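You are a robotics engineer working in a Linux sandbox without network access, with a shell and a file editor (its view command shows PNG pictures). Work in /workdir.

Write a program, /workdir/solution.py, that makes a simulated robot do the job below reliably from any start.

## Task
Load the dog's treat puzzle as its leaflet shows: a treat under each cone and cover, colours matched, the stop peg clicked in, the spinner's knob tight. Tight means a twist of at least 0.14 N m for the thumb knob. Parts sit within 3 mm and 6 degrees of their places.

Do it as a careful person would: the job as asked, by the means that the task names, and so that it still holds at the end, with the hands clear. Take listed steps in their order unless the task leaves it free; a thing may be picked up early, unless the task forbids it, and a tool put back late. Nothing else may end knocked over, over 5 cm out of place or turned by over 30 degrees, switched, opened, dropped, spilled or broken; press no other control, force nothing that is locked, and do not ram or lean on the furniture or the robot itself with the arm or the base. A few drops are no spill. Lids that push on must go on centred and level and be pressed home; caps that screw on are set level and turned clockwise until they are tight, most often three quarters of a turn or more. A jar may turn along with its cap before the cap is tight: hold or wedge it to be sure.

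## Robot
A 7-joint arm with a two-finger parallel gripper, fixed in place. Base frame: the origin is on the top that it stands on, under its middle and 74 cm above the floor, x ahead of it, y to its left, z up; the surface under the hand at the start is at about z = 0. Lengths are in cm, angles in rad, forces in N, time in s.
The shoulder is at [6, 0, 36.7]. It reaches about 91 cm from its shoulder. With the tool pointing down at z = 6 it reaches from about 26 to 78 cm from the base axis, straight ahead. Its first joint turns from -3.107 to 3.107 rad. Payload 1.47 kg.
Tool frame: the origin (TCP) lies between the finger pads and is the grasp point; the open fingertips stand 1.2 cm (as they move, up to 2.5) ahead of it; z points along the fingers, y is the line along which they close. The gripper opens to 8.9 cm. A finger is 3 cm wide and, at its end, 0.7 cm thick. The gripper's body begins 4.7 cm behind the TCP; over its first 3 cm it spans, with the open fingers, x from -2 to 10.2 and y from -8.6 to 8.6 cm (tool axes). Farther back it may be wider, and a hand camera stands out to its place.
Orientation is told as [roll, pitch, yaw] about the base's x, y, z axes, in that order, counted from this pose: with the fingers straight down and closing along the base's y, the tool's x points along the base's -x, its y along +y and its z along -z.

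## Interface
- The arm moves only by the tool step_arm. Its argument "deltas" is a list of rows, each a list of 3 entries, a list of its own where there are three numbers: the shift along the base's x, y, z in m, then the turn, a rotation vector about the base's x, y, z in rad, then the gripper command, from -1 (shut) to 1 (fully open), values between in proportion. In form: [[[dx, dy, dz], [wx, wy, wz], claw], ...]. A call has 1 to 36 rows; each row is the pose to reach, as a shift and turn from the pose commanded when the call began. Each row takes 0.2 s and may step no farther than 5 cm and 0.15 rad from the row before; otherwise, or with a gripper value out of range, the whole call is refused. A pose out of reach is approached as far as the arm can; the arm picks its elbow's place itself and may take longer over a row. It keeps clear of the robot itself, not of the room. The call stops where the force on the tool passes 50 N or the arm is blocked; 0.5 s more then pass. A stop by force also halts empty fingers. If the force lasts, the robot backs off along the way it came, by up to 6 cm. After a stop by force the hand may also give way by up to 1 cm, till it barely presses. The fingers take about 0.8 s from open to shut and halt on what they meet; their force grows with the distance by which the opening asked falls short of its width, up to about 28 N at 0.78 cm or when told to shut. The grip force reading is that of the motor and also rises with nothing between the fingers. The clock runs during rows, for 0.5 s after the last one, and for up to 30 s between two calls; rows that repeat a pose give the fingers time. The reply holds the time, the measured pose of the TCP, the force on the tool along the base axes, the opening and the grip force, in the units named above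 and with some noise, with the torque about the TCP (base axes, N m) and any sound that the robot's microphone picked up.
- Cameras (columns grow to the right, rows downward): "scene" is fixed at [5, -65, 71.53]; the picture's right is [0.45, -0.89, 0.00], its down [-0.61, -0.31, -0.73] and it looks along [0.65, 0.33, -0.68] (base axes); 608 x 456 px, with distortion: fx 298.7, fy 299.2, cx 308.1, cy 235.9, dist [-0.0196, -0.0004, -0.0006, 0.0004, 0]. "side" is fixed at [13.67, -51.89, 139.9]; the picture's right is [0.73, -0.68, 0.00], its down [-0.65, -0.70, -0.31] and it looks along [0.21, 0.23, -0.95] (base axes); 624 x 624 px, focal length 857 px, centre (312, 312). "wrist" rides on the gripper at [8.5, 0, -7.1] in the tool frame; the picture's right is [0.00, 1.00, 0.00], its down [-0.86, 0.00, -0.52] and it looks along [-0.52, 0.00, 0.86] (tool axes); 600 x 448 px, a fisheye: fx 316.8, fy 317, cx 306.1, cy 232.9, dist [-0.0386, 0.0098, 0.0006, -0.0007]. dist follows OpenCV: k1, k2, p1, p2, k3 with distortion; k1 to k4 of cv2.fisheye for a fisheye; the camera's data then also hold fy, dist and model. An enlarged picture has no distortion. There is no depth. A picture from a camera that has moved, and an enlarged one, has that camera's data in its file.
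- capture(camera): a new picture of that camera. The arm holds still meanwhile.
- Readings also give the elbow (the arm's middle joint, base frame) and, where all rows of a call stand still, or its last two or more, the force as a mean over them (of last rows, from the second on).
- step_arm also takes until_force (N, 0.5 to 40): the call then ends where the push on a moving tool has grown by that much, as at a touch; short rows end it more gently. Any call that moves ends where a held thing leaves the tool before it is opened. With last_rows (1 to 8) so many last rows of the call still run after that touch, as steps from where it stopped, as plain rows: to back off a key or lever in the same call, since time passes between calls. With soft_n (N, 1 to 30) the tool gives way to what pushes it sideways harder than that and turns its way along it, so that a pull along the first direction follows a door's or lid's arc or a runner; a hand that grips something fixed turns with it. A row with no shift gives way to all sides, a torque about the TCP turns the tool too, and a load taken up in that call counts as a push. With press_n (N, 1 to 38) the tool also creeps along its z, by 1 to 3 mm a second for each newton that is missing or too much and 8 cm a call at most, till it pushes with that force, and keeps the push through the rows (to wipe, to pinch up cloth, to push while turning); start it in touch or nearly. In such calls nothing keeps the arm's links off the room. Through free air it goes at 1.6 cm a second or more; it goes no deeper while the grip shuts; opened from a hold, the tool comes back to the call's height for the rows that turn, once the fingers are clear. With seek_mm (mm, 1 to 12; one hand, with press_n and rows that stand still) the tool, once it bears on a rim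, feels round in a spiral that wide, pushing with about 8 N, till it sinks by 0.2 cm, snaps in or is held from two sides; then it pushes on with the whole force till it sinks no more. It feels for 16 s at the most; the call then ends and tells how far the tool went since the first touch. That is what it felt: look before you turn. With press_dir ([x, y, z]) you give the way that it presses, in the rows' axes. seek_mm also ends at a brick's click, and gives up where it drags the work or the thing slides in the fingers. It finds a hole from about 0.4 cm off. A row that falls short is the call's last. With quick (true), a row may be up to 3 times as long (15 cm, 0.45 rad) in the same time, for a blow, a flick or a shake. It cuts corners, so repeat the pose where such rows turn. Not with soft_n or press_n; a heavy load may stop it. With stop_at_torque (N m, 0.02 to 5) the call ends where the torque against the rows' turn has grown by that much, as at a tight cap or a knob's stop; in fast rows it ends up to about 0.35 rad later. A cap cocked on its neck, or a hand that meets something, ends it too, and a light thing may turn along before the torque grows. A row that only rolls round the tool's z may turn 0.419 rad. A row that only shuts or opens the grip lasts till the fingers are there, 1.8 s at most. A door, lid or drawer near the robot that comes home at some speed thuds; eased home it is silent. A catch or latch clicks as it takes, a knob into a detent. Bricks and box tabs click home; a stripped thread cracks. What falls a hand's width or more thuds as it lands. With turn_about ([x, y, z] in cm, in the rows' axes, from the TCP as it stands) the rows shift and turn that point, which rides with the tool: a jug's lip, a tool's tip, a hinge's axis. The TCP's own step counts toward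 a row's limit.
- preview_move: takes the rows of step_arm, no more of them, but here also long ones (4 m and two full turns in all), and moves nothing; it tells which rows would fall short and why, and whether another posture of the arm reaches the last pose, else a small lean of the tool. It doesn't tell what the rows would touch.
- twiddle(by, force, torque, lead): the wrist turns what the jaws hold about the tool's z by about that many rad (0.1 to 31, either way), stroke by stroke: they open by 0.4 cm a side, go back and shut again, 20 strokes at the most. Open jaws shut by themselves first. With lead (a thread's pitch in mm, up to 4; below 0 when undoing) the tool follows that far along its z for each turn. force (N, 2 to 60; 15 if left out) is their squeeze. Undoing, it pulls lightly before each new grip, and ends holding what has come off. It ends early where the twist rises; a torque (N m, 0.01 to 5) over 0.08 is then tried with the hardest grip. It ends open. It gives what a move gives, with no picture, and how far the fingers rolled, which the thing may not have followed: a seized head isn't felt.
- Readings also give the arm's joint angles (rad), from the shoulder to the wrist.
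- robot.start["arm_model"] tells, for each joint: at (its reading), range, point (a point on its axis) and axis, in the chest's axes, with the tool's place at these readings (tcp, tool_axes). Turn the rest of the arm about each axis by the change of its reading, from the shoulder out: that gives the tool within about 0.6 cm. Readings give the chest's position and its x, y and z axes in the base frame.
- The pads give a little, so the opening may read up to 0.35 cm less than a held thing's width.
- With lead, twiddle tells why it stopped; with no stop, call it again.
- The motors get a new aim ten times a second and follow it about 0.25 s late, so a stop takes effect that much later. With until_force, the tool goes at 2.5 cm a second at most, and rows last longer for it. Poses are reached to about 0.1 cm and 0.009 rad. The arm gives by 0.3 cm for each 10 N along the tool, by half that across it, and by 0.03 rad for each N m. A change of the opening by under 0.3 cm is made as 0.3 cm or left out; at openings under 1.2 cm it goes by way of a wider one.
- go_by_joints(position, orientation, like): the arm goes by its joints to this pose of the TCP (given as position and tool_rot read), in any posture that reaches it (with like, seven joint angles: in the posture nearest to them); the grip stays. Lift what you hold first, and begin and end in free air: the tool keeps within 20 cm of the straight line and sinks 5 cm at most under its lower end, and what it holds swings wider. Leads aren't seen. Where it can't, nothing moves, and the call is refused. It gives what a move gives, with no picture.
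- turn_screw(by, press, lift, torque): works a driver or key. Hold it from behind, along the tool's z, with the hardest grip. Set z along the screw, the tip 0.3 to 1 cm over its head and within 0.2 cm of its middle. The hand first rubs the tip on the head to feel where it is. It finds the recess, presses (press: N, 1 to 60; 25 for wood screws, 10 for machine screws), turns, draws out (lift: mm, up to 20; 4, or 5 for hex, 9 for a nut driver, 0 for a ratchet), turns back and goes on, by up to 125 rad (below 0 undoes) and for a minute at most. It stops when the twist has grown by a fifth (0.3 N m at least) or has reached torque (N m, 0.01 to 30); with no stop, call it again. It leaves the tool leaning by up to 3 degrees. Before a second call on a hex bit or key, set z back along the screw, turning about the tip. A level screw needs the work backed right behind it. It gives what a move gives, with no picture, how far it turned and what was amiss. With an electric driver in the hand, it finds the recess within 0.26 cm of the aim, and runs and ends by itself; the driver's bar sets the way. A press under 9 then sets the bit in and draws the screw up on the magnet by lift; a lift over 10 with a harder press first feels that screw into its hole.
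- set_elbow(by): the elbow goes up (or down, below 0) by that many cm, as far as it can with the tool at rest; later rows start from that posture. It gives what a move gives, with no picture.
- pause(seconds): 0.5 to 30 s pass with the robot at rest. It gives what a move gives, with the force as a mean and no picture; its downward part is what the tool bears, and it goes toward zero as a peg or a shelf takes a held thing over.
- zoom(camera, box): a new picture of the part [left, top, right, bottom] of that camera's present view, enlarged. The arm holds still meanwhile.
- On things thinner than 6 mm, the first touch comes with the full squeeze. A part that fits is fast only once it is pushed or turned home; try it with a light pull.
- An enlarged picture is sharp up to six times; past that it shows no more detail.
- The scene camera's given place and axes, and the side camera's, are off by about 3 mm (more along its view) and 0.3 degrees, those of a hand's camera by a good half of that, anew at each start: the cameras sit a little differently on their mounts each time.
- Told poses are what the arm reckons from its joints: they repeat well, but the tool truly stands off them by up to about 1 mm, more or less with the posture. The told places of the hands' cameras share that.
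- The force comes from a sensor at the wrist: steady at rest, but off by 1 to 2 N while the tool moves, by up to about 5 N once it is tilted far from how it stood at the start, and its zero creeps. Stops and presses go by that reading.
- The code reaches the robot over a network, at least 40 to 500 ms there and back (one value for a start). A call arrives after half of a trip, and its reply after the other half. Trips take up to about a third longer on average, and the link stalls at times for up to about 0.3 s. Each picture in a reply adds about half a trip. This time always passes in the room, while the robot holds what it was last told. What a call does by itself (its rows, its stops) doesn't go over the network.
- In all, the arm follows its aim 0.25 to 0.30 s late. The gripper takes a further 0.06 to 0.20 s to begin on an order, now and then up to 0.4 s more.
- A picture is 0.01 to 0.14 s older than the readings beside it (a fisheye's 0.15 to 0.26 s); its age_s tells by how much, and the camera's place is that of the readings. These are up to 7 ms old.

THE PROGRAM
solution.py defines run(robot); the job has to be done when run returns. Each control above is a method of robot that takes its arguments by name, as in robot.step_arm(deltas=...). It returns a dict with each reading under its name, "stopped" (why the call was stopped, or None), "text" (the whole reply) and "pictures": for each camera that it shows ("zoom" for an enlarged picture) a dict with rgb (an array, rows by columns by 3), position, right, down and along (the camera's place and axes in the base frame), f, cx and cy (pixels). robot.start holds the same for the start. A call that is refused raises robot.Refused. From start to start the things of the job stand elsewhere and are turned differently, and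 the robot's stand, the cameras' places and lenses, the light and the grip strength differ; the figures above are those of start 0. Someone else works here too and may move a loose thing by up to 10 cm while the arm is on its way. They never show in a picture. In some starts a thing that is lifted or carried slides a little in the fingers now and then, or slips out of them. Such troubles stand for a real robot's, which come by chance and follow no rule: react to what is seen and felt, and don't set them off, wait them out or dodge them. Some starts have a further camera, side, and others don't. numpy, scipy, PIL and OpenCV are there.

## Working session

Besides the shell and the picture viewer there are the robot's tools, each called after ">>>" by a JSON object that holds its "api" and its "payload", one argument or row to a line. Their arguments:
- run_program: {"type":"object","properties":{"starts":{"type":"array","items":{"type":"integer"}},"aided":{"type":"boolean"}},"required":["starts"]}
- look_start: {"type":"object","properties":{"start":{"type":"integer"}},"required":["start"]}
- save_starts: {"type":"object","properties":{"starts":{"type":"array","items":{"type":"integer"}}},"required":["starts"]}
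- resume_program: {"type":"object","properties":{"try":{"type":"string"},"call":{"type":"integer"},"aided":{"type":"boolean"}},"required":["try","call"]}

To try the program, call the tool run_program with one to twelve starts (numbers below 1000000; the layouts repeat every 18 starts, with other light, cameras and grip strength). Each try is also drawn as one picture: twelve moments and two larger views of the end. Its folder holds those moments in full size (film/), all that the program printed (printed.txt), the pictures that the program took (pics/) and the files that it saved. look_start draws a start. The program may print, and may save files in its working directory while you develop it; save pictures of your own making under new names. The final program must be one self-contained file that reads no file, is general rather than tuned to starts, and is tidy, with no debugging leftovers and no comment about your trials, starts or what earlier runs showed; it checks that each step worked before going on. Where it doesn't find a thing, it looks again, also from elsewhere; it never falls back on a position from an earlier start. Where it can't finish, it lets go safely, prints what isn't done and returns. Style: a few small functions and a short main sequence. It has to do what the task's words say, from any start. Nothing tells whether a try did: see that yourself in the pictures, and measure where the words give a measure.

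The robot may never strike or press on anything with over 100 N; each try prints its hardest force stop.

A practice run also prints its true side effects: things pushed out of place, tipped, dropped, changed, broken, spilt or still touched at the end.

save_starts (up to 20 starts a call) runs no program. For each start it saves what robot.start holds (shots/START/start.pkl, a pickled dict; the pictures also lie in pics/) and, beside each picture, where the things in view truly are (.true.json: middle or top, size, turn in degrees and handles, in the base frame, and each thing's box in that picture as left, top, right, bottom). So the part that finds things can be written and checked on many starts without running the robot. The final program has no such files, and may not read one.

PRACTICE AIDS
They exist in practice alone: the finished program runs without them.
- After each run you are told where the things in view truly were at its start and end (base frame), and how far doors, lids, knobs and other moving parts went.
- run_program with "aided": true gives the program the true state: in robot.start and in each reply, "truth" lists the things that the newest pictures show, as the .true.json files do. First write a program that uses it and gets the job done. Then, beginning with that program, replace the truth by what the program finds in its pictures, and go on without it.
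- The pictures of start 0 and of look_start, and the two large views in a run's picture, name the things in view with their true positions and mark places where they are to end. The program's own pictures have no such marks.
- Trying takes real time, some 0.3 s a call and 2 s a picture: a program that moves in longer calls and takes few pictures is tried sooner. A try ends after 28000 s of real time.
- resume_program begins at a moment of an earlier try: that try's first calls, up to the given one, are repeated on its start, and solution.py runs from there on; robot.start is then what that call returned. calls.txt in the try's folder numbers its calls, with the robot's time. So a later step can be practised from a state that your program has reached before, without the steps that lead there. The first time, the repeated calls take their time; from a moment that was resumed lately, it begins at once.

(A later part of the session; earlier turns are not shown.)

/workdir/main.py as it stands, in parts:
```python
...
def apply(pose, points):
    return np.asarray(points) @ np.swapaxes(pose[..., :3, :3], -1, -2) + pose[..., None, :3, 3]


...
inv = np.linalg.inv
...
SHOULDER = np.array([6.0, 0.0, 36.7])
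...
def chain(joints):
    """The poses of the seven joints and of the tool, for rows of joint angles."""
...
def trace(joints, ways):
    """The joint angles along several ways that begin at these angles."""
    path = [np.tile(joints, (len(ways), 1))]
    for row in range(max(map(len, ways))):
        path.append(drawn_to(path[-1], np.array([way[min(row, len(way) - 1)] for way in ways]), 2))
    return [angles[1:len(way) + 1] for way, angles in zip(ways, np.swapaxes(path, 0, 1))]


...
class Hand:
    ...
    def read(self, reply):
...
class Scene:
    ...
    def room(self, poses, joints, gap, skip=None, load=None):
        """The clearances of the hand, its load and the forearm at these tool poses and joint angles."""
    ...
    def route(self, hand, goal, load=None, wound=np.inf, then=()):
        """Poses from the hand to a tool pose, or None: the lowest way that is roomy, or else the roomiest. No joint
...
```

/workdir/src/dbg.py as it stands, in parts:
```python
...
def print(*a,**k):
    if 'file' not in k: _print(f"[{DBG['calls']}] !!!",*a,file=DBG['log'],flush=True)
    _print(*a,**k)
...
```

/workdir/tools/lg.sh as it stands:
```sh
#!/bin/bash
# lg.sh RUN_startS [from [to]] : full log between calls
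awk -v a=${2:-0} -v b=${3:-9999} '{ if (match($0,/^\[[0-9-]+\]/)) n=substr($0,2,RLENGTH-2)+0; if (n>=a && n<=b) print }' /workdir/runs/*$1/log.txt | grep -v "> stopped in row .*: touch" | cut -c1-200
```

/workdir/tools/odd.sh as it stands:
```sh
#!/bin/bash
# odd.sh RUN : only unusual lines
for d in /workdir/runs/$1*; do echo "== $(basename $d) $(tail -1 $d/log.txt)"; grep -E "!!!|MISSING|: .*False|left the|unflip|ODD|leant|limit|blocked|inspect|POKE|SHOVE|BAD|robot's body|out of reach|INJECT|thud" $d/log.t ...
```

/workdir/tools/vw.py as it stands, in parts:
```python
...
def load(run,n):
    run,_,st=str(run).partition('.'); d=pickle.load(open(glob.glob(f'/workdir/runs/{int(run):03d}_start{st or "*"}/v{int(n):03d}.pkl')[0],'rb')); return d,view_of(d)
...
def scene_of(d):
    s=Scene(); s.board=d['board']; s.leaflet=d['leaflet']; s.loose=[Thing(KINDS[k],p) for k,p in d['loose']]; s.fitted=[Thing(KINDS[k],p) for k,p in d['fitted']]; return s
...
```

>>> {"api": "run_program", "payload": {
  "starts": [27,28,29,30,31,32,33,34,35],
  "aided": true
}}

```text
start 27: the program ran to its end; ended at 1020 s after 429 calls; force stops 0; side effects: none; picture: runs/047_start27/film.png
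truly, at the start (base frame, cm): puzzle board middle [45.1, -13.6, 2.8], turned 142.0 degrees; liver treat middle [65.8, -8.5, 0.8], turned 149.0 degrees; liver treat middle [76.7, -18.8, 0.8], turned -164.0 degrees; liver treat middle [77.1, -33.2, 0.8], turned -127.0 degrees; liver treat middle [62.6, -25.6, 0.8], turned -97.0 degrees; liver treat middle [71.5, -25.4, 0.8], turned -37.0 degrees; wooden cone middle [59.6, -45.9, 2.6], turned 156.0 degrees; wooden cone middle [72.6, -43.8, 2.6], turned 124.0 degrees; wooden cone middle [62.1, -35.2, 2.6], turned 153.0 degrees; sliding cover middle [27.4, 17.3, 1.7], turned 128.0 degrees; sliding cover middle [46.8, 14.2, 1.7], turned 97.0 degrees; bone spinner middle [20.3, -0.1, 0.8], turned 150.0 degrees; stop peg middle [29.7, 7.7, 1.6], turned 155.0 degrees; thumb knob middle [34.8, 13.1, 1.4], turned 142.0 degrees
truly, at the end (base frame, cm): puzzle board middle [46.2, -16.4, 2.8], turned 143.0 degrees; liver treat middle [44.1, -23.5, 1.7], turned 119.0 degrees; liver treat middle [51.2, -28.9, 1.7], turned 176.0 degrees; liver treat middle [51.1, -21.5, 1.7], turned -80.0 degrees; liver treat middle [52.8, -13.6, 1.7], turned -3.0 degrees; liver treat middle [59.1, -18.4, 1.7], turned 41.0 degrees; wooden cone middle [51.4, -28.7, 5.3], turned 161.0 degrees; wooden cone middle [44.1, -23.4, 5.3], turned -142.0 degrees; wooden cone middle [51.1, -21.6, 5.3], turned 162.0 degrees; sliding cover middle [59.2, -18.3, 4.4], turned 143.0 degrees; sliding cover middle [52.8, -13.6, 4.4], turned 143.0 degrees; bone spinner middle [36.7, -14.9, 3.5], turned 145.0 degrees; stop peg middle [45.7, -8.4, 3.1], turned -175.0 degrees; thumb knob middle [36.7, -15.0, 5.8], turned 56.0 degrees; puzzle leaflet middle [30.1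, -34.2, 13.3], turned 133.0 degrees
Trouble: the yellow cover is not in its place.
Trouble: the spinner is not in its place.

start 28: the program ran to its end; ended at 761 s after 329 calls; force stops 0; side effects: none; picture: runs/047_start28/film.png
truly, at the start (base frame, cm): puzzle board middle [47.8, 6.2, 2.8], turned 177.0 degrees; liver treat middle [55.2, 26.7, 0.8], turned -166.0 degrees; liver treat middle [73.4, 15.6, 0.8], turned -123.0 degrees; liver treat middle [84.4, 18.7, 0.8], turned -117.0 degrees; liver treat middle [68.3, 20.1, 0.8], turned -83.0 degrees; liver treat middle [78.3, 5.7, 0.8], turned 6.0 degrees; wooden cone middle [75.1, -5.7, 2.6], turned 149.0 degrees; wooden cone middle [84.6, 7.3, 2.6], turned -159.0 degrees; wooden cone middle [69.9, 2.7, 2.6], turned 161.0 degrees; sliding cover middle [16.8, 23.8, 1.7], turned 142.0 degrees; sliding cover middle [32.6, 24.2, 1.7], turned 154.0 degrees; bone spinner middle [20.2, -2.8, 0.8], turned -160.0 degrees; stop peg middle [21.8, 10.8, 1.6], turned 173.0 degrees; thumb knob middle [27.0, 14.9, 1.4], turned 158.0 degrees; puzzle leaflet middle [33.5, -24.0, 13.3], turned 175.0 degrees
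truly, at the end (base frame, cm): puzzle board middle [47.7, 6.2, 2.8], turned 177.0 degrees; liver treat middle [58.8, -1.1, 1.7], turned 165.0 degrees; liver treat middle [51.5, 12.2, 1.7], turned -58.0 degrees; liver treat middle [49.7, -0.6, 1.7], turned -136.0 degrees; liver treat middle [54.6, 4.8, 1.7], turned -89.0 degrees; liver treat middle [59.4, 11.8, 1.7], turned 89.0 degrees; wooden cone middle [58.8, -1.1, 5.3], turned 159.0 degrees; wooden cone middle [49.8, -0.6, 5.3], turned -97.0 degrees; wooden cone middle [54.6, 4.7, 5.3], turned 168.0 degrees; sliding cover middle [59.6, 11.9, 4.4], turned 177.0 degrees; sliding cover middle [51.5, 12.2, 4.4], turned 177.0 degrees; bone spinner middle [38.9, 2.2, 3.5], turned 177.0 degrees; stop peg middle [42.8, 12.7, 3.1], turned 143.0 degrees; thumb knob middle [39.0, 2.2, 5.8], turned 123.0 degrees; puzzle leaflet middle [33.5, -24.0, 13.3], turned 175.0 degrees

start 29: the program ran to its end; ended at 918 s after 377 calls; force stops 0; side effects: none; picture: runs/047_start29/film.png
truly, at the start (base frame, cm): puzzle board middle [46.4, -12.2, 2.8], turned 119.0 degrees; liver treat middle [69.1, -20.7, 0.8], turned 112.0 degrees; liver treat middle [73.2, -16.0, 0.8], turned 146.0 degrees; liver treat middle [79.8, -18.7, 0.8], turned -176.0 degrees; liver treat middle [62.4, -28.4, 0.8], turned -77.0 degrees; liver treat middle [74.3, -28.6, 0.8], turned -39.0 degrees; wooden cone middle [63.1, -42.1, 2.6], turned 120.0 degrees; wooden cone middle [70.3, -38.2, 2.6], turned 164.0 degrees; wooden cone middle [57.8, -36.6, 2.6], turned 167.0 degrees; sliding cover middle [38.9, 22.1, 1.7], turned 143.0 degrees; sliding cover middle [31.7, 10.6, 1.7], turned 113.0 degrees; bone spinner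 middle [19.9, -1.3, 0.8], turned 121.0 degrees; stop peg middle [29.8, 3.4, 1.6], turned 148.0 degrees; thumb knob middle [23.2, 12.9, 1.4], turned 151.0 degrees
truly, at the end (base frame, cm): puzzle board middle [46.2, -12.2, 2.8], turned 120.0 degrees; liver treat middle [57.3, -19.1, 1.7], turned 161.0 degrees; liver treat middle [41.6, -17.7, 1.7], turned 138.0 degrees; liver treat middle [46.0, -25.4, 1.7], turned -140.0 degrees; liver treat middle [53.3, -12.1, 1.7], turned 11.0 degrees; liver treat middle [48.6, -18.8, 1.7], turned -106.0 degrees; wooden cone middle [46.0, -25.5, 5.3], turned 123.0 degrees; wooden cone middle [41.5, -17.6, 5.3], turned 167.0 degrees; wooden cone middle [48.6, -18.8, 5.3], turned 176.0 degrees; sliding cover middle [57.3, -19.1, 4.4], turned 120.0 degrees; sliding cover middle [53.4, -12.2, 4.4], turned 120.0 degrees; bone spinner middle [38.0, -7.1, 3.5], turned -58.0 degrees; stop peg middle [49.0, -4.6, 3.1], turned 177.0 degrees; thumb knob middle [38.0, -7.0, 5.8], turned 83.0 degrees; puzzle leaflet middle [29.0, -33.2, 13.3], turned 138.0 degrees
Trouble: the stop peg has not clicked in.

start 30: the program ran to its end; ended at 864 s after 363 calls; force stops 0; side effects: none; picture: runs/047_start30/film.png
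truly, at the start (base frame, cm): puzzle board middle [50.5, -18.8, 2.8], turned -48.0 degrees; liver treat middle [39.2, 4.9, 0.8], turned -11.0 degrees; liver treat middle [22.2, -9.5, 0.8], turned -1.0 degrees; liver treat middle [28.1, -2.7, 0.8], turned 19.0 degrees; liver treat middle [34.2, -6.6, 0.8], turned 62.0 degrees; liver treat middle [36.4, 9.3, 0.8], turned 134.0 degrees; wooden cone middle [40.6, 13.6, 2.6], turned -15.0 degrees; wooden cone middle [22.3, 13.0, 2.6], turned -77.0 degrees; wooden cone middle [49.7, 5.8, 2.6], turned -25.0 degrees; sliding cover middle [61.3, -49.8, 1.7], turned -54.0 degrees; sliding cover middle [64.0, -40.9, 1.7], turned -48.0 degrees; bone spinner middle [79.1, -28.0, 0.8], turned -35.0 degrees; stop peg middle [72.0, -18.7, 1.6], turned -48.0 degrees; thumb knob middle [77.4, -38.3, 1.4], turned -8.0 degrees; puzzle leaflet middle [78.5, 1.7, 13.3], turned -51.0 degrees
truly, at the end (base frame, cm): puzzle board middle [50.5, -18.8, 2.8], turned -48.0 degrees; liver treat middle [38.4, -14.3, 1.7], turned 0.0 degrees; liver treat middle [47.8, -5.7, 1.7], turned 8.0 degrees; liver treat middle [53.8, -12.2, 1.7], turned 15.0 degrees; liver treat middle [46.7, -12.7, 1.7], turned 68.0 degrees; liver treat middle [43.6, -20.2, 1.7], turned 140.0 degrees; wooden cone middle [47.8, -5.7, 5.3], turned -45.0 degrees; wooden cone middle [53.8, -12.3, 5.3], turned -138.0 degrees; wooden cone middle [46.6, -12.7, 5.3], turned -46.0 degrees; sliding cover middle [38.2, -14.4, 4.4], turned -48.0 degrees; sliding cover middle [43.6, -20.4, 4.4], turned -47.0 degrees; bone spinner middle [59.6, -22.0, 3.5], turned -48.0 degrees; stop peg middle [49.4, -26.8, 3.1], turned 11.0 degrees; thumb knob middle [59.6, -22.0, 5.8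], turned -90.0 degrees; puzzle leaflet middle [78.5, 1.7, 13.3], turned -51.0 degrees

start 31: the program ran to its end; ended at 786 s after 327 calls; force stops 0; side effects: none; picture: runs/047_start31/film.png
truly, at the start (base frame, cm): puzzle board middle [24.2, -38.9, 2.8], turned -95.0 degrees; liver treat middle [10.4, -15.9, 0.8], turned -86.0 degrees; liver treat middle [17.8, -17.1, 0.8], turned -48.0 degrees; liver treat middle [23.5, -4.5, 0.8], turned -5.0 degrees; liver treat middle [31.3, -15.4, 0.8], turned 51.0 degrees; liver treat middle [23.2, -16.7, 0.8], turned 75.0 degrees; wooden cone middle [35.0, -9.7, 2.6], turned -90.0 degrees; wooden cone middle [22.6, 2.7, 2.6], turned -80.0 degrees; wooden cone middle [38.1, -17.7, 2.6], turned -81.0 degrees; sliding cover middle [22.2, -75.9, 1.7], turned -106.0 degrees; sliding cover middle [5.9, -57.6, 1.7], turned -123.0 degrees; bone spinner middle [37.8, -63.3, 0.8], turned -74.0 degrees; stop peg middle [26.4, -62.7, 1.6], turned -126.0 degrees; thumb knob middle [17.7, -65.5, 1.4], turned -99.0 degrees
truly, at the end (base frame, cm): puzzle board middle [24.2, -38.9, 2.8], turned -95.0 degrees; liver treat middle [31.8, -27.9, 1.7], turned -44.0 degrees; liver treat middle [19.0, -26.8, 1.7], turned -6.0 degrees; liver treat middle [31.2, -37.0, 1.7], turned 6.0 degrees; liver treat middle [25.9, -32.0, 1.7], turned -31.0 degrees; liver treat middle [18.4, -34.6, 1.7], turned 132.0 degrees; wooden cone middle [31.8, -27.9, 5.3], turned -125.0 degrees; wooden cone middle [31.1, -36.9, 5.3], turned -133.0 degrees; wooden cone middle [26.0, -32.0, 5.3], turned -116.0 degrees; sliding cover middle [18.9, -26.7, 4.4], turned -94.0 degrees; sliding cover middle [18.2, -34.8, 4.4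], turned -94.0 degrees; bone spinner middle [27.9, -47.8, 3.5], turned -95.0 degrees; stop peg middle [17.5, -43.5, 3.1], turned -61.0 degrees; thumb knob middle [27.9, -47.7, 5.8], turned -94.0 degrees; puzzle leaflet middle [54.7, -28.2, 13.3], turned -82.0 degrees

start 32: the program ran to its end; ended at 776 s after 323 calls; force stops 0; side effects: none; picture: runs/047_start32/film.png
truly, at the start (base frame, cm): puzzle board middle [28.5, 13.2, 2.8], turned -88.0 degrees; liver treat middle [11.9, 34.3, 0.8], turned -72.0 degrees; liver treat middle [19.2, 36.4, 0.8], turned -18.0 degrees; liver treat middle [20.0, 47.7, 0.8], turned -6.0 degrees; liver treat middle [25.4, 34.6, 0.8], turned 26.0 degrees; liver treat middle [13.2, 27.0, 0.8], turned 66.0 degrees; wooden cone middle [41.5, 37.7, 2.6], turned -112.0 degrees; wooden cone middle [32.9, 41.3, 2.6], turned -86.0 degrees; wooden cone middle [32.3, 34.3, 2.6], turned -82.0 degrees; sliding cover middle [14.9, -24.1, 1.7], turned -93.0 degrees; sliding cover middle [17.2, -11.6, 1.7], turned -122.0 degrees; bone spinner middle [41.1, -13.8, 0.8], turned -95.0 degrees; stop peg middle [27.4, -12.3, 1.6], turned -77.0 degrees; thumb knob middle [32.0, -19.4, 1.4], turned -114.0 degrees
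truly, at the end (base frame, cm): puzzle board middle [28.2, 13.0, 2.8], turned -89.0 degrees; liver treat middle [34.9, 15.7, 1.7], turned -113.0 degrees; liver treat middle [29.3, 20.0, 1.7], turned -49.0 degrees; liver treat middle [22.0, 16.3, 1.7], turned -78.0 degrees; liver treat middle [21.9, 24.3, 1.7], turned -19.0 degrees; liver treat middle [34.9, 24.6, 1.7], turned 14.0 degrees; wooden cone middle [34.7, 24.7, 5.3], turned -118.0 degrees; wooden cone middle [34.9, 15.7, 5.3], turned -132.0 degrees; wooden cone middle [29.2, 20.0, 5.3], turned -81.0 degrees; sliding cover middle [21.7, 24.5, 4.4], turned -88.0 degrees; sliding cover middle [22.0, 16.4, 4.4], turned -89.0 degrees; bone spinner middle [32.9, 4.6, 3.5], turned 91.0 degrees; stop peg middle [22.1, 7.7, 3.1], turned 46.0 degrees; thumb knob middle [32.9, 4.6, 5.8], turned -115.0 degrees; puzzle leaflet middle [58.8, 5.2, 13.3], turned -96.0 degrees

start 33: the program ran to its end; ended at 841 s after 381 calls; force stops 0; side effects: none; picture: runs/047_start33/film.png
truly, at the start (base frame, cm): puzzle board middle [54.3, -13.9, 2.8], turned -46.0 degrees; liver treat middle [28.9, -7.4, 0.8], turned -44.0 degrees; liver treat middle [27.7, -0.2, 0.8], turned -34.0 degrees; liver treat middle [22.7, 4.1, 0.8], turned 50.0 degrees; liver treat middle [37.2, -2.3, 0.8], turned 77.0 degrees; liver treat middle [33.9, 4.2, 0.8], turned 127.0 degrees; wooden cone middle [35.5, 14.8, 2.6], turned -26.0 degrees; wooden cone middle [24.8, 13.6, 2.6], turned -25.0 degrees; wooden cone middle [38.8, 7.5, 2.6], turned -52.0 degrees; sliding cover middle [66.2, -50.0, 1.7], turned -57.0 degrees; sliding cover middle [50.0, -40.4, 1.7], turned -61.0 degrees; bone spinner middle [81.5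, -27.0, 0.8], turned -64.0 degrees; stop peg middle [67.7, -31.7, 1.6], turned -25.0 degrees; thumb knob middle [77.1, -40.9, 1.4], turned -62.0 degrees; puzzle leaflet middle [64.6, 10.3, 13.3], turned -51.0 degrees
truly, at the end (base frame, cm): puzzle board middle [54.3, -13.9, 2.8], turned -46.0 degrees; liver treat middle [47.3, -15.7, 1.7], turned 11.0 degrees; liver treat middle [50.3, -8.0, 1.7], turned -46.0 degrees; liver treat middle [51.1, -1.0, 1.7], turned 9.0 degrees; liver treat middle [57.4, -7.4, 1.7], turned 118.0 degrees; liver treat middle [41.9, -9.9, 1.7], turned 167.0 degrees; wooden cone middle [51.1, -0.9, 5.3], turned -50.0 degrees; wooden cone middle [57.5, -7.4, 5.3], turned -62.0 degrees; wooden cone middle [50.3, -8.1, 5.3], turned -77.0 degrees; sliding cover middle [41.8, -10.0, 4.4], turned -46.0 degrees; sliding cover middle [47.5, -15.8, 4.4], turned -45.0 degrees; bone spinner middle [63.5, -16.9, 3.5], turned -45.0 degrees; stop peg middle [53.5, -22.0, 3.1], turned 46.0 degrees; thumb knob middle [63.5, -16.9, 5.8], turned -101.0 degrees; puzzle leaflet middle [64.6, 10.3, 13.3], turned -51.0 degrees

start 34: the program ran to its end; ended at 1030 s after 364 calls; force stops 0; side effects: none; picture: runs/047_start34/film.png
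truly, at the start (base frame, cm): puzzle board middle [26.1, 21.1, 2.8], turned -78.0 degrees; liver treat middle [18.0, 43.6, 0.8], turned -51.0 degrees; liver treat middle [8.6, 48.1, 0.8], turned -86.0 degrees; liver treat middle [14.5, 58.3, 0.8], turned -21.0 degrees; liver treat middle [25.6, 43.4, 0.8], turned 21.0 degrees; liver treat middle [20.6, 51.2, 0.8], turned 43.0 degrees; wooden cone middle [42.1, 49.5, 2.6], turned -112.0 degrees; wooden cone middle [29.1, 60.5, 2.6], turned -114.0 degrees; wooden cone middle [32.4, 47.6, 2.6], turned -76.0 degrees; sliding cover middle [18.4, -12.4, 1.7], turned -105.0 degrees; sliding cover middle [21.2, -3.6, 1.7], turned -93.0 degrees; bone spinner middle [35.5, -9.5, 0.8], turned -89.0 degrees; stop peg middle [31.9, -0.3, 1.6], turned -81.0 degrees; thumb knob middle [29.3, -11.6, 1.4], turned -86.0 degrees
truly, at the end (base frame, cm): puzzle board middle [25.7, 20.9, 2.8], turned -79.0 degrees; liver treat middle [31.8, 24.7, 1.7], turned -83.0 degrees; liver treat middle [30.2, 33.5, 1.7], turned -113.0 degrees; liver treat middle [25.6, 28.1, 1.7], turned -51.0 degrees; liver treat middle [17.6, 31.1, 1.7], turned -24.0 degrees; liver treat middle [18.9, 23.4, 1.7], turned -23.0 degrees; wooden cone middle [30.2, 33.4, 5.3], turned -111.0 degrees; wooden cone middle [31.9, 24.6, 5.3], turned -133.0 degrees; wooden cone middle [25.6, 28.0, 5.3], turned -78.0 degrees; sliding cover middle [17.4, 31.1, 4.4], turned -79.0 degrees; sliding cover middle [19.0, 23.4, 4.4], turned -79.0 degrees; bone spinner middle [31.7, 13.5, 3.5], turned 102.0 degrees; stop peg middle [20.7, 14.6, 3.2], turned -58.0 degrees; thumb knob middle [31.8, 13.4, 5.8], turned -40.0 degrees; puzzle leaflet middle [53.8, 11.9, 13.3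], turned -89.0 degrees
Trouble: the yellow cover is not in its place.

start 35: the program ran to its end; ended at 825 s after 373 calls; force stops 0; side effects: none; picture: runs/047_start35/film.png
truly, at the start (base frame, cm): puzzle board middle [52.6, -19.4, 2.8], turned -46.0 degrees; liver treat middle [31.7, -6.4, 0.8], turned -53.0 degrees; liver treat middle [25.2, -14.0, 0.8], turned -10.0 degrees; liver treat middle [22.5, -8.4, 0.8], turned 9.0 degrees; liver treat middle [46.6, 1.6, 0.8], turned 52.0 degrees; liver treat middle [30.2, 8.0, 0.8], turned 130.0 degrees; wooden cone middle [51.0, 7.6, 2.6], turned -40.0 degrees; wooden cone middle [37.5, 14.4, 2.6], turned -19.0 degrees; wooden cone middle [40.3, 4.3, 2.6], turned -37.0 degrees; sliding cover middle [67.7, -50.1, 1.7], turned -16.0 degrees; sliding cover middle [50.9, -41.4, 1.7], turned -57.0 degrees; bone spinner middle [82.1, -24.8, 0.8], turned -68.0 degrees; stop peg middle [65.9, -37.2, 1.6], turned -26.0 degrees; thumb knob middle [77.9, -37.1, 1.4], turned -44.0 degrees; puzzle leaflet middle [67.9, 12.4, 13.3], turned -41.0 degrees
truly, at the end (base frame, cm): puzzle board middle [52.6, -19.4, 2.8], turned -46.0 degrees; liver treat middle [45.7, -21.3, 1.7], turned 9.0 degrees; liver treat middle [48.6, -13.4, 1.7], turned 19.0 degrees; liver treat middle [49.3, -6.4, 1.7], turned 26.0 degrees; liver treat middle [40.1, -15.4, 1.7], turned 168.0 degrees; liver treat middle [55.8, -12.7, 1.7], turned 95.0 degrees; wooden cone middle [49.4, -6.3, 5.3], turned -52.0 degrees; wooden cone middle [55.8, -12.9, 5.3], turned -62.0 degrees; wooden cone middle [48.6, -13.5, 5.3], turned -65.0 degrees; sliding cover middle [40.1, -15.5, 4.4], turned 135.0 degrees; sliding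 cover middle [45.8, -21.2, 4.4], turned -46.0 degrees; bone spinner middle [61.8, -22.2, 3.5], turned -46.0 degrees; stop peg middle [51.8, -27.4, 3.1], turned 50.0 degrees; thumb knob middle [61.8, -22.3, 5.8], turned 56.0 degrees; puzzle leaflet middle [67.9, 12.4, 13.3], turned -41.0 degrees
Trouble: the yellow cover is not in its place.
```

```bash
cd /workdir; bash tools/odd.sh 047
```

```text
== 047_start27 [429] cpu 35
[25] check_board: False err [ 0.33 -0.01] -0.1
[75] confirm: seen [ 0.5 -0.05] RESULT treat [ 0.52 -0.07 -0. ] yaw -0 tilt 0 t=161.4 BAD
[87] confirm: seen [ 0.28 -0.07] RESULT treat [ 0.3 -0.12 -0. ] yaw -0 tilt 0 t=192.2 BAD
[139] > out of reach, approached as far as the arm can: row 1 F [0.0, 0.5, 1.1]
[164] !!! Trouble: the yellow cover is not in its place.
[184] > the forearm leant on something, up to 90 N | stopped in row 5: the arm was blocked (forearm on something outside) F [0.1, 
[185] > out of reach, approached as far as the arm can: row 1 F [0.4, -0.5, 1.2]
[361] !!! Trouble: the spinner is not in its place.
[366] poke: POKE from [ 31.12 -15.19 3.62] by [ 0.43 0.65 -0. ] ended [0.44 0.57]
[426] > out of reach, approached as far as the arm can: row 1 F [-0.2, -0.3, 1.3]
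== 047_start28 [329] cpu 33
[78] grip: treat False gap 3.97 f 0.0 r80 psi 0.4 lean 37 t=154.6
[86] inspect: treat at [84.29 18.9 ] known [55.23 26.95 0.8 ] q0.7 tilt 0 err [0.03 0.25 0. ] ; [77.04 18.48 0.8 ] q2.0 tilt 0 err
[170] > out of reach, approached as far as the arm can: row 1 F [-0.1, 0.0, -0.5]
== 047_start29 [377] cpu 30
[9] > out of reach, approached as far as the arm can: row 1 F [-0.2, -0.3, -0.8]
[119] > out of reach, approached as far as the arm can: row 1 F [-0.2, 0.4, -0.1]
[176] !!! Trouble: the stop peg has not clicked in.
[208] measure: yellow cover MISSING err [ 0.05 0.05 -0. ] yaw -0.1
[244] > out of reach, approached as far as the arm can: row 1 F [-0.3, -0.2, -0.8]
[288] > out of reach, approached as far as the arm can: row 1 F [0.5, 1.1, 1.0]
[355] > out of reach, approached as far as the arm can: row 1 F [-0.3, 0.4, 0.5]
[357] regroup: unflip for [-0.41 53.63 13.99 1.26 -0.52 0. ] q [-0.91 -0.23 0.33 2.27 0.66 1.16 -1.84]
[362] > out of reach, approached as far as the arm can: row 1 F [0.6, 0.0, -0.4]
[364] regroup: unflip for [-0.03 43.46 12.72 -1.68 -0.52 -0. ] q [ 0.07 -0.06 -0.1 2.08 -0.5 1.36 2.11]
== 047_start30 [363] cpu 36
[47] confirm: seen [0.23 0.12] RESULT treat [0.27 0.22 0. ] yaw 0 tilt 0 t=101.0 BAD
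[59] > out of reach, approached as far as the arm can: row 1 F [-1.2, -0.5, -0.4]
[88] confirm: seen [-0.1 0.32] RESULT treat [-0.21 0.35 0. ] yaw 0 tilt 0 t=184.7 BAD
[106] grip: treat False gap 4.0 f 0.0 r19 psi -0.1 lean -15 t=225.7
[114] inspect: treat at [22.17 -9.52] known [30.45 -4.9 0.8 ] q2.0 tilt 0 err [-0.05 0. 0. ] truth [([30.5, -4.9, 0.8], 0)]
[116] > out of reach, approached as far as the arm can: row 1 F [0.2, 0.8, 0.0]
== 047_start31 [327] cpu 29
[6] > out of reach, approached as far as the arm can: row 1 F [-0.1, -0.2, 0.2]
[8] regroup: unflip for [-0.43 21.67 32.31 -0.9 -0.52 0. ] q [-0.57 -0.37 -0.34 2.42 -0.74 0.97 1.55]
[103] > out of reach, approached as far as the arm can: row 1 F [0.3, -0.4, -0.1]
[119] ODD joints: leeway -0.04 step 0.37 rows 5 took 1.7 r 30 from [-2.15 0.29 0.81 2.78 -0.93 0.26 -0.36] expected [-3.09 0.21 1.
[120] > out of reach, approached as far as the arm can: row 1 F [0.4, -0.4, 0.1]
[122] regroup: unflip for [-1.01 30.13 13.99 -1.71 -0.52 -0. ] q [-0.82 -0.04 -0.05 2.06 -0.49 1.37 2.13]
[215] > out of reach, approached as far as the arm can: row 1 F [0.2, -0.1, -0.1]
[217] regroup: unflip for [ 0.16 18.41 12.59 -0.09 0.38 0. ] q [-0.54 0.17 -0.66 1.77 0.11 1.61 -0.01]
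[309] > out of reach, approached as far as the arm can: row 1 F [-0.3, 0.0, 0.4]
== 047_start32 [323] cpu 29
[41] ODD joints: leeway 0.19 step 0.06 rows 3 took 1.5 r 23 from [ 0.75 -0.07 0.04 3.09 0. 0.12 0.75] expected [ 0.75 0.06 0.02 3.
[46] ODD joints: leeway 0.28 step 0.26 rows 33 took 8.1 r 23 from [ 0.98 -0.21 -0.26 3.09 -0.22 0.26 0.89] expected [-0.51 -0.05 0
[92] ODD joints: leeway 0.65 step 0.15 rows 26 took 7.5 r 38 from [ 1.74 0.4 -0.98 2.43 0.52 0.7 -0.48] expected [ 2.4 1.09 -1.26 
== 047_start33 [381] cpu 31
[16] > out of reach, approached as far as the arm can: row 1 F [-0.1, 0.1, 0.0]
[43] > out of reach, approached as far as the arm can: row 1 F [-0.3, 0.0, 0.3]
[235] > out of reach, approached as far as the arm can: row 1 F [0.2, 0.3, 0.3]
[237] regroup: unflip for [ 0.63 23.61 12.66 0.02 0.14 0. ] q [ 0.14 -0.07 -0.4 2.03 -0.03 1.32 0.01]
== 047_start34 [364] cpu 29
[118] !!! Trouble: the yellow cover is not in its place.
[343] > out of reach, approached as far as the arm can: row 1 F [-0.2, -0.8, -0.2]
[345] regroup: unflip for [ 1.32 33.48 13.99 -1.7 -0.52 0. ] q [ 1.19 -0.05 -0.12 2.07 -0.49 1.37 2.13]
[362] ODD joints: leeway 0.54 step 0.28 rows 55 took 14.2 r 29 from [ 0.94 0.03 -0.07 2.69 -0.7 0.78 2.59] expected [ 1.46 -0.32 -
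== 047_start35 [373] cpu 39
[20] grip: treat False gap 4.0 f 0.1 r41 psi 0.5 lean -0 t=43.0
[29] inspect: treat at [46.64 1.5 ] known [22.51 -8.52 0.8 ] q1.0 tilt 0 err [ 0.01 -0.12 0. ] ; [31.73 -6.43 0.8 ] q1.1 tilt 0 er
[65] > out of reach, approached as far as the arm can: row 1 F [0.0, -0.1, 0.4]
[146] !!! Trouble: the yellow cover is not in its place.
```

```bash
cd /workdir; bash tools/lg.sh 047_start27 135 192 | cut -c1-250; awk '$1>=178 && $1<=188' runs/047_start27/q.txt; grep -nE "^ *(18[0-7])\b" runs/047_start27/calls.txt | cut -c1-200
```

```text
[137] check_board: True (n310 s0.92 e0.040) err [ 0.18 -0.04] 0.3
[137] measure: treat  (n52 s1.00 e0.032) err [ 0.13 -0.02 -0.  ]
[137] confirm: seen [-0.01  0.19] RESULT treat [-0.1   0.11 -0.  ] yaw 0 tilt 0 t=307.2
[139]   > out of reach, approached as far as the arm can: row 1 F [0.0, 0.5, 1.1] M [0.03, -0.03, 0.02] gap 3.71
[142] measure: yellow cover  (n133 s1.00 e0.027)(n90 s0.69 e0.108) err [ 0.09 -0.11 -0.02] yaw -0.5
[145] grip: yellow cover True gap 2.2 f 24.6 r28 psi -0.0 lean -0 t=324.0
[148] check_board: True (n314 s0.89 e0.059) err [ 0.12 -0.03] 0.3
[150] lower: 0.01 (tool z 7.1)
[155] measure: yellow cover  (n133 s1.00 e0.025) err [ 0.14 -0.03 -0.01] yaw -0.1
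[164] check_board: True (n259 s0.84 e0.045) err [0.13 0.01] 0.1
[164] measure: yellow cover  (n20 s1.00 e0.010) err [ 0.09 -0.02 -0.  ] yaw 0.3
[164] confirm TROUBLE the yellow cover is not in its place (n20 s1.00 e0.010)
[164] !!! Trouble: the yellow cover is not in its place.
[167] measure: yellow cover  (n16 s1.00 e0.005) err [ 0.07 -0.01 -0.  ] yaw -0.8
[176] check_board: True (n499 s0.98 e0.034) err [ 0.16 -0.04] 0.3
[176] measure: yellow cover  (n19 s1.00 e0.008) err [ 0.18 -0.12 -0.  ] yaw 0.6
[176] confirm: seen [-0.12 -0.  ] RESULT yellow cover [-0.03 -0.11  0.01] yaw 0 tilt 0 t=381.2
[178] check_board: True (n548 s0.98 e0.032) err [ 0.16 -0.05] 0.2
[178] measure: treat  (n52 s1.00 e0.018) err [ 0.07  0.05 -0.  ]
[178] confirm: seen [-0.05 -0.08] RESULT treat [-0.17 -0.07 -0.  ] yaw 0 tilt 0 t=383.4
[180] check_board: True (n488 s1.00 e0.021) err [ 0.17 -0.05] 0.2
[180] measure: treat  (n52 s1.00 e0.031) err [ 0.09 -0.01  0.  ]
[180] confirm: seen [ 0.02 -0.09] RESULT treat [-0.06 -0.14 -0.  ] yaw -0 tilt 0 t=385.5
[182] check_board: True (n353 s0.99 e0.018) err [ 0.16 -0.04] 0.4
[182] measure: treat  (n52 s1.00 e0.024) err [0.16 0.05 0.  ]
[182] confirm: seen [0.   0.08] RESULT treat [-0.1   0.13 -0.  ] yaw -0 tilt 0 t=388.1
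[184]   > the forearm leant on something, up to 90 N | stopped in row 5: the arm was blocked (forearm on something outside) F [0.1, -0.5, 1.2] M [0.05, 0.09, 0.04] gap 3.53
[185]   > out of reach, approached as far as the arm can: row 1 F [0.4, -0.5, 1.2] M [0.05, 0.13, 0.05] gap 3.53
[187] check_board: True (n521 s0.88 e0.045) err [ 0.2  -0.04] 0.3
[187] measure: treat  (n52 s1.00 e0.032) err [ 0.13 -0.04  0.  ]
[187] confirm: seen [0.   0.23] RESULT treat [-0.1   0.11 -0.  ] yaw 0 tilt 0 t=400.3
[189] check_board: True (n263 s0.85 e0.044) err [0.17 0.05] 0.0
[189] measure: yellow cover  (n20 s1.00 e0.007) err [ 0.17 -0.08 -0.  ] yaw -0.3
[189] confirm: seen [-0.11  0.  ] RESULT yellow cover [-0.03 -0.11  0.01] yaw 0 tilt 0 t=403.1
[189] review: REVIEW left ['green cover', 'stop peg', 'purple cone']
[192] measure: green cover  (n139 s1.00 e0.024)(n87 s0.64 e0.121) err [ 0.13 -0.04 -0.02] yaw 0.0
179 385.5 -0.38 49.01 11.31 -1.26 -0.53 0.0 0.747 0.745 -0.941 2.244 0.133 0.419 1.473 25.09 11.9 56.11
181 388.1 -0.47 45.11 11.3 -1.68 -0.52 -0.0 0.719 0.792 -1.005 2.19 0.264 0.698 1.74 26.12 11.7 55.29
183 393.8 -0.59 52.06 15.02 0.53 -0.52 -0.0 -1.66 0.614 0.862 2.334 -0.92 0.058 -0.012 8.19 -20.0 58.69
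184 396.5 -0.61 52.52 15.23 0.92 -0.51 -0.01 -1.881 0.869 1.114 2.227 -0.78 0.372 -0.607 3.21 -24.22 53.9
185 398.6 -0.61 52.54 15.23 0.92 -0.51 -0.01 -1.333 0.443 0.661 2.248 0.592 0.314 -1.613 12.99 -15.11 61.4
186 400.3 -0.62 52.7 11.28 1.26 -0.52 0.0 -1.319 0.613 0.576 2.084 0.421 0.513 -1.843 13.9 -19.11 58.2
188 403.1 -0.39 55.27 14.03 1.25 -0.52 0.0 -1.098 0.616 0.611 1.997 0.333 0.581 -1.728 18.01 -16.81 58.1
180:180 385.7 s capture
181:181 388.1 s step_arm
182:182 388.3 s capture
183:183 393.8 s step_arm
184:184 396.5 s step_arm
185:185 398.6 s set_elbow
186:186 400.3 s step_arm
187:187 400.5 s capture
```

```bash
cd /workdir; ls runs/047_start27/film | head -20; cat tools/vw.py; grep -n "leaflet" runs/047_start27/log.txt | head -3
```

```text
00_0s.png
01_37s.png
02_76s.png
03_106s.png
04_159s.png
05_226s.png
06_317s.png
07_442s.png
08_608s.png
09_717s.png
10_873s.png
11_1020s.png
"""vw.py run call[:half]...: crop round the grip, with the true outlines"""
import sys,pickle,glob; sys.path[:0]=['/workdir','/workdir/tools']
from main import *; from PIL import Image
NAME={'treat':'liver treat','cover':'sliding cover','peg':'stop peg','cone':'wooden cone','spinner':'bone spinner','knob':'thumb knob'}
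def load(run,n):
    run,_,st=str(run).partition('.'); d=pickle.load(open(glob.glob(f'/workdir/runs/{int(run):03d}_start{st or "*"}/v{int(n):03d}.pkl')[0],'rb')); return d,view_of(d)
def view_of(d):
    v=View(d['picture']); v.pose=v.told@d['mount']; v.hidden|=v.paint(hand_bodies(d['tool'],d['gap']),.1); return v
def tpose(t): return frame(*t['centre'][:2],t['foot_top_z'][0],np.radians(t['yaw']))
def draw(d,v,half=110,size=440,at=(306,265),extra=(),truth=True):
    k=size/2/half; x0,y0=at[0]-half,at[1]-half
    M=np.array([[k,0,-k*x0+(k-1)/2],[0,k,-k*y0+(k-1)/2]]); im=cv2.warpAffine((255*(v.picture['rgb']/255)**.75).astype(np.uint8),M,(size,size),flags=cv2.INTER_CUBIC)
    def dots(px,c):
        for p in px@M[:,:2].T+M[:,2]:
            if abs(p).max()<5000: cv2.circle(im,tuple(np.rint(p).astype(int)),0 if len(px)>300 else 1,c,-1)
    for c in cv2.findContours(v.hidden.astype(np.uint8),cv2.RETR_LIST,cv2.CHAIN_APPROX_NONE)[0]: dots(c[::3,0].astype(float),(0,200,255))
    items=list(extra)
    for t in (d['truth'] or []) if truth else []:
        for kd in KINDS:
            if NAME[kd.name.split()[-1]]==t['name']: items.append((kd.solids,tpose(t),(0,255,0))); break
    for solids,pose,c in items:
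        if (pose[:3,3]-v.pose[:3,3])@v.pose[:3,2]>2: dots(v.project(apply(pose,outline(v,[s.points for s in solids],pose,.25)[0])),c)
    return im
def sheet(ims,cols=3,out='/tmp/m.png'):
    while len(ims)%cols: ims.append(ims[0]*0)
    Image.fromarray(np.vstack([np.hstack(ims[i:i+cols]) for i in range(0,len(ims),cols)])).save(out)
if __name__=='__main__':
    ims=[]
    for a in sys.argv[2:]:
        n,_,h=a.partition(':'); d,v=load(*n.split('/')) if '/' in n else load(sys.argv[1],n); im=draw(d,v,int(h or 110),400,(306,265) if int(h or 110)<200 else (300,224)); cv2.putText(im,n,(5,20),0,.6,(255,255,0),2); ims.append(im)
    sheet(ims,min(3,len(ims)))
def scene_of(d):
    s=Scene(); s.board=d['board']; s.leaflet=d['leaflet']; s.loose=[Thing(KINDS[k],p) for k,p in d['loose']]; s.fitted=[Thing(KINDS[k],p) for k,p in d['fitted']]; return s
np.set_printoptions(precision=2,suppress=True,linewidth=170)
1:[14] survey: mount [-0.07 -0.2   0.1 ] [-0.01  0.01  0.03] board err [ 0.11 -0.07] -0.1 leaflet [ 29.88 -34.33] 133
```

View /workdir/runs/047_start27/film.png

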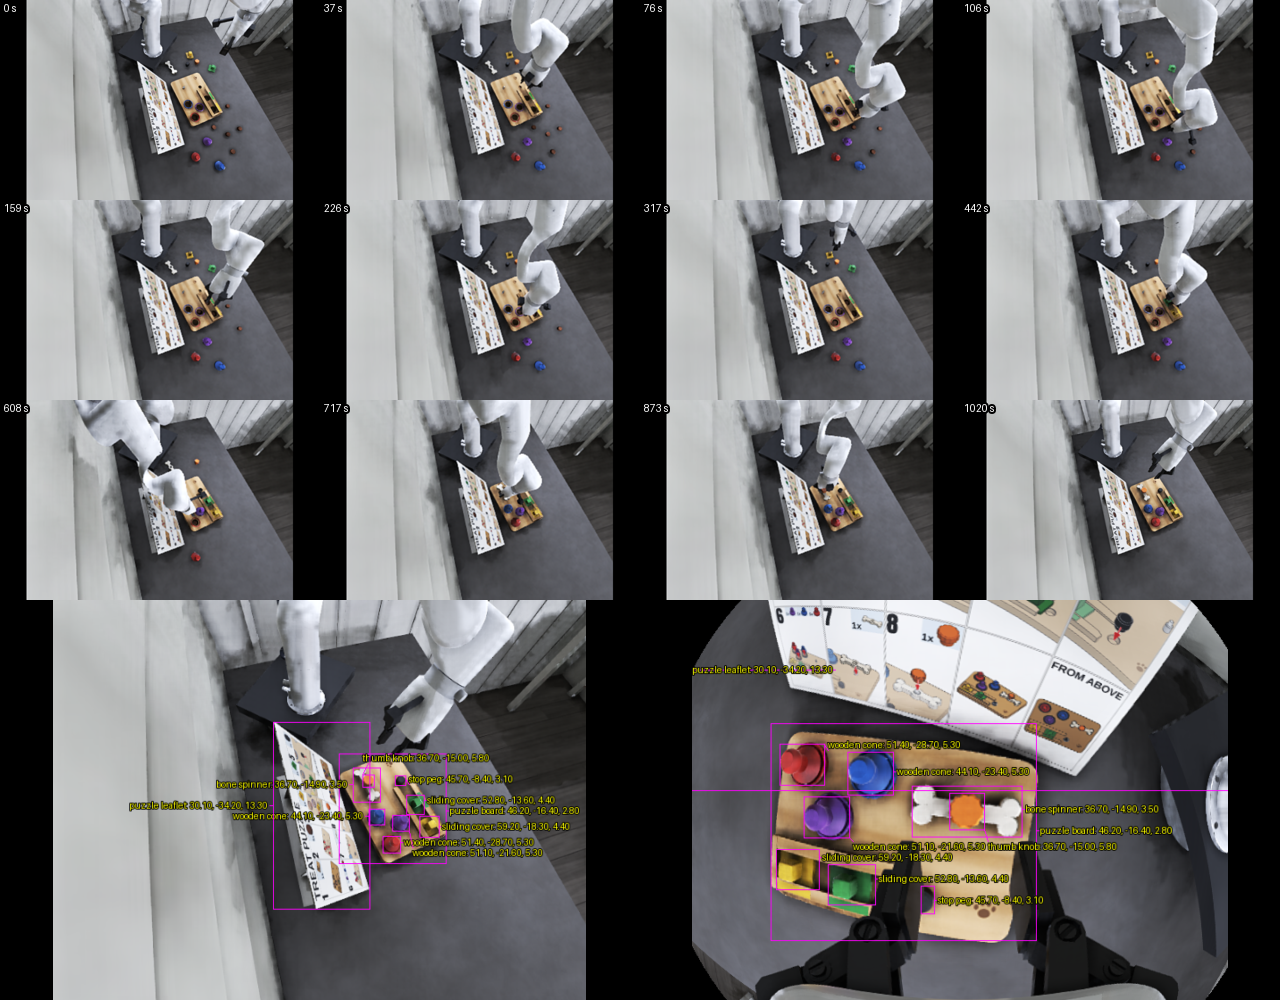

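```bash
cd /workdir; export PYTHONPATH=tools:$PYTHONPATH; cat > /tmp/t.py <<'EOF'
from vw import *
d,v=load('47.27',182); s=scene_of(d); d2,_=load('47.27',187)
Q={int(l.split()[0]):np.array(l.split()[1:],float) for l in open('/workdir/runs/047_start27/q.txt')}
class H: pass
h=H(); h.pose=d['tool']; h.joints=Q[181][7:14]; h.posture=Q[181][1:7]; h.gap=d['gap']
goal=d2['tool']
print(apply(inv(s.leaflet),[Q[184][14:17],Q[183][14:17],SHOULDER]))
for w in (1.45,2.7):
    way=s.route(h,goal,None,w)
    print(w, way and len(way))
    if way:
        q=trace(h.joints,[way])[0]; r=s.room(np.array(way),q,h.gap); el=chain(q)[:,3,:3,3]
        for k in range(0,len(way),2): print(k,q[k],el[k],r[:,k].min(),r[:,k].argmin())
q=np.array([Q[183][7:14],Q[184][7:14]]); T=chain(q)[:,7]; print(s.room(T,q,h.gap).T[:,:5])
print(apply(inv(s.leaflet),chain(q)[1,:,:3,3]))
EOF
python3 /tmp/t.py; sed -n '183,184p' runs/047_start27/calls.txt; python3 - <<'EOF'
import pickle,json,glob,numpy as np
for i in range(18):
    f=glob.glob(f'/workdir/shots/{i}/*scene*.true.json')+glob.glob(f'/workdir/shots/{i}/pics/*scene*.true.json')
    if i==0: print(f, open(f[0]).read()[:600])
EOF
```

```text
[[25.65 12.47 53.9 ]
 [25.31  5.95 58.69]
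 [41.36 -6.17 36.7 ]]
1.45 32
0 [ 0.76  0.76 -1.05  2.19  0.24  0.74  1.74] [25.12 11.87 56.18] 10.283826142455515 0
2 [ 0.72  0.77 -1.06  2.1   0.22  0.8   1.72] [25.75 11.09 56.01] 12.133826142455515 0
4 [ 0.66  0.78 -1.02  2.06  0.2   0.75  1.63] [26.57 10.23 55.63] 12.133733374611023 0
6 [ 0.68  0.71 -1.02  2.18  0.14  0.55  1.46] [25.38  9.77 57.07] 12.133547877656016 0
8 [ 0.66  0.64 -1.01  2.28  0.07  0.36  1.29] [24.38  8.53 58.5 ] 12.133362432348727 0
10 [ 0.58  0.56 -0.97  2.37 -0.01  0.17  1.1 ] [23.56  6.38 59.87] 12.13317703869205 0
12 [ 0.43  0.48 -0.87  2.44 -0.1  -0.    0.9 ] [22.72  3.21 61.11] 12.132991696688874 0
14 [ 0.15  0.4  -0.68  2.47 -0.24 -0.13  0.69] [21.5  -0.93 62.1 ] 12.132806406342086 0
16 [-0.29  0.35 -0.34  2.47 -0.45 -0.2   0.52] [19.52 -5.81 62.58] 12.132621167654575 0
18 [-0.88  0.36  0.15  2.42 -0.75 -0.18  0.42] [ 16.3  -11.34  62.22] 12.132435980629229 0
20 [-1.49  0.52  0.7   2.35 -0.95 -0.03  0.2 ] [ 10.78 -17.63  60.2 ] 0.5592284960969494 3
22 [-1.8   0.74  1.    2.3  -0.94  0.19 -0.17] [  5.3  -22.34  56.36] -6.661943956485663 3
24 [-1.92  0.94  1.15  2.22 -0.9   0.42 -0.52] [  1.93 -25.06  52.25] -10.973844319484092 3
26 [-1.95  1.08  1.23  2.11 -0.84  0.63 -0.82] [  0.74 -26.6   48.99] -12.379830996624651 3
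28 [-1.92  1.15  1.21  2.05 -0.84  0.71 -0.96] [  1.18 -27.52  46.97] -13.2128908403985 3
30 [-1.9   1.17  1.17  2.04 -0.87  0.68 -0.97] [  1.6  -27.88  46.16] -13.15130467224386 3
2.7 26
0 [ 0.73  0.77 -1.    2.24  0.23  0.61  1.66] [25.63 11.71 55.77] 4.87307830154783 4
2 [ 0.73  0.72 -0.99  2.33  0.17  0.42  1.5 ] [24.97 11.03 56.82] 4.871047877656016 4
4 [ 0.68  0.67 -0.97  2.41  0.1   0.22  1.33] [24.6   9.58 57.88] 4.869195765682061 4
6 [ 0.58  0.61 -0.92  2.48  0.    0.03  1.15] [24.47  7.21 58.9 ] 4.867343705358719 4
8 [ 0.42  0.55 -0.83  2.53 -0.12 -0.14  0.97] [24.37  3.89 59.8 ] 4.865491696688874 4
10 [ 0.18  0.5  -0.71  2.54 -0.31 -0.28  0.81] [23.99 -0.17 60.42] 4.865600134565463 4
12 [-0.11  0.48 -0.55  2.51 -0.57 -0.37  0.69] [23.1  -4.59 60.63] 4.87134374958548 4
14 [-0.43  0.48 -0.36  2.42 -0.92 -0.4   0.66] [21.57 -9.21 60.34] 4.9509385461564515 4
16 [-0.78  0.54 -0.11  2.24 -1.44 -0.38  0.82] [ 19.42 -14.13  59.2 ] 2.584808672287875 2
18 [-0.82  0.65 -0.12  1.98 -1.91 -0.52  1.08] [ 20.49 -16.36  56.91] 1.1564065243516894 2
20 [-0.79  0.77 -0.18  1.77 -2.08 -0.71  1.08] [ 22.24 -17.75  54.22] 0.18628564776352957 2
22 [-0.79  0.9  -0.21  1.53 -2.21 -0.9   1.04] [ 23.69 -19.21  50.99] -0.2666277755921726 2
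24 [-0.79  0.97 -0.22  1.4  -2.26 -0.99  1.02] [ 24.32 -19.92  49.09] -0.28646727683061995 2
[[12.13 13.     inf -2.9    inf]
 [12.34 12.91   inf -9.44   inf]]
[[ 41.36  -6.17  36.7 ]
 [ 41.36  -6.17  36.7 ]
 [ 30.54  13.41  55.62]
 [ 25.7   12.44  53.85]
 [  1.72  -3.31  33.59]
 [  1.72  -3.31  33.59]
 [ -6.68 -10.59  28.28]
 [-10.03 -17.19  15.23]]
183 393.8 s step_arm
184 396.5 s step_arm
['/workdir/shots/0/pics/000_scene.true.json'] {"time_s": 0.0, "things": [{"name": "puzzle board", "centre": [48.7, -16.6, 2.8], "size": [32.0, 22.0, 5.6], "yaw": -46.0, "tilt": 0, "foot_top_z": [0.0, 5.6], "box": [176, 232, 290, 311]}, {"name": "liver treat", "centre": [30.3, -19.6, 0.8], "size": [2.5, 2.5, 1.6], "yaw": -22.0, "tilt": 0, "foot_top_z": [0.0, 1.6], "box": [194, 314, 205, 325]}, {"name": "liver treat", "centre": [28.5, -3.8, 0.8], "size": [2.5, 2.5, 1.6], "yaw": -25.0, "tilt": 0, "foot_top_z": [0.0, 1.6], "box": [146, 296, 157, 307]}, {"name": "liver treat", "centre": [22.3, 5.9, 0.8], "size": [2.5, 2.5, 1.6], "yaw": 1.0, "t
```

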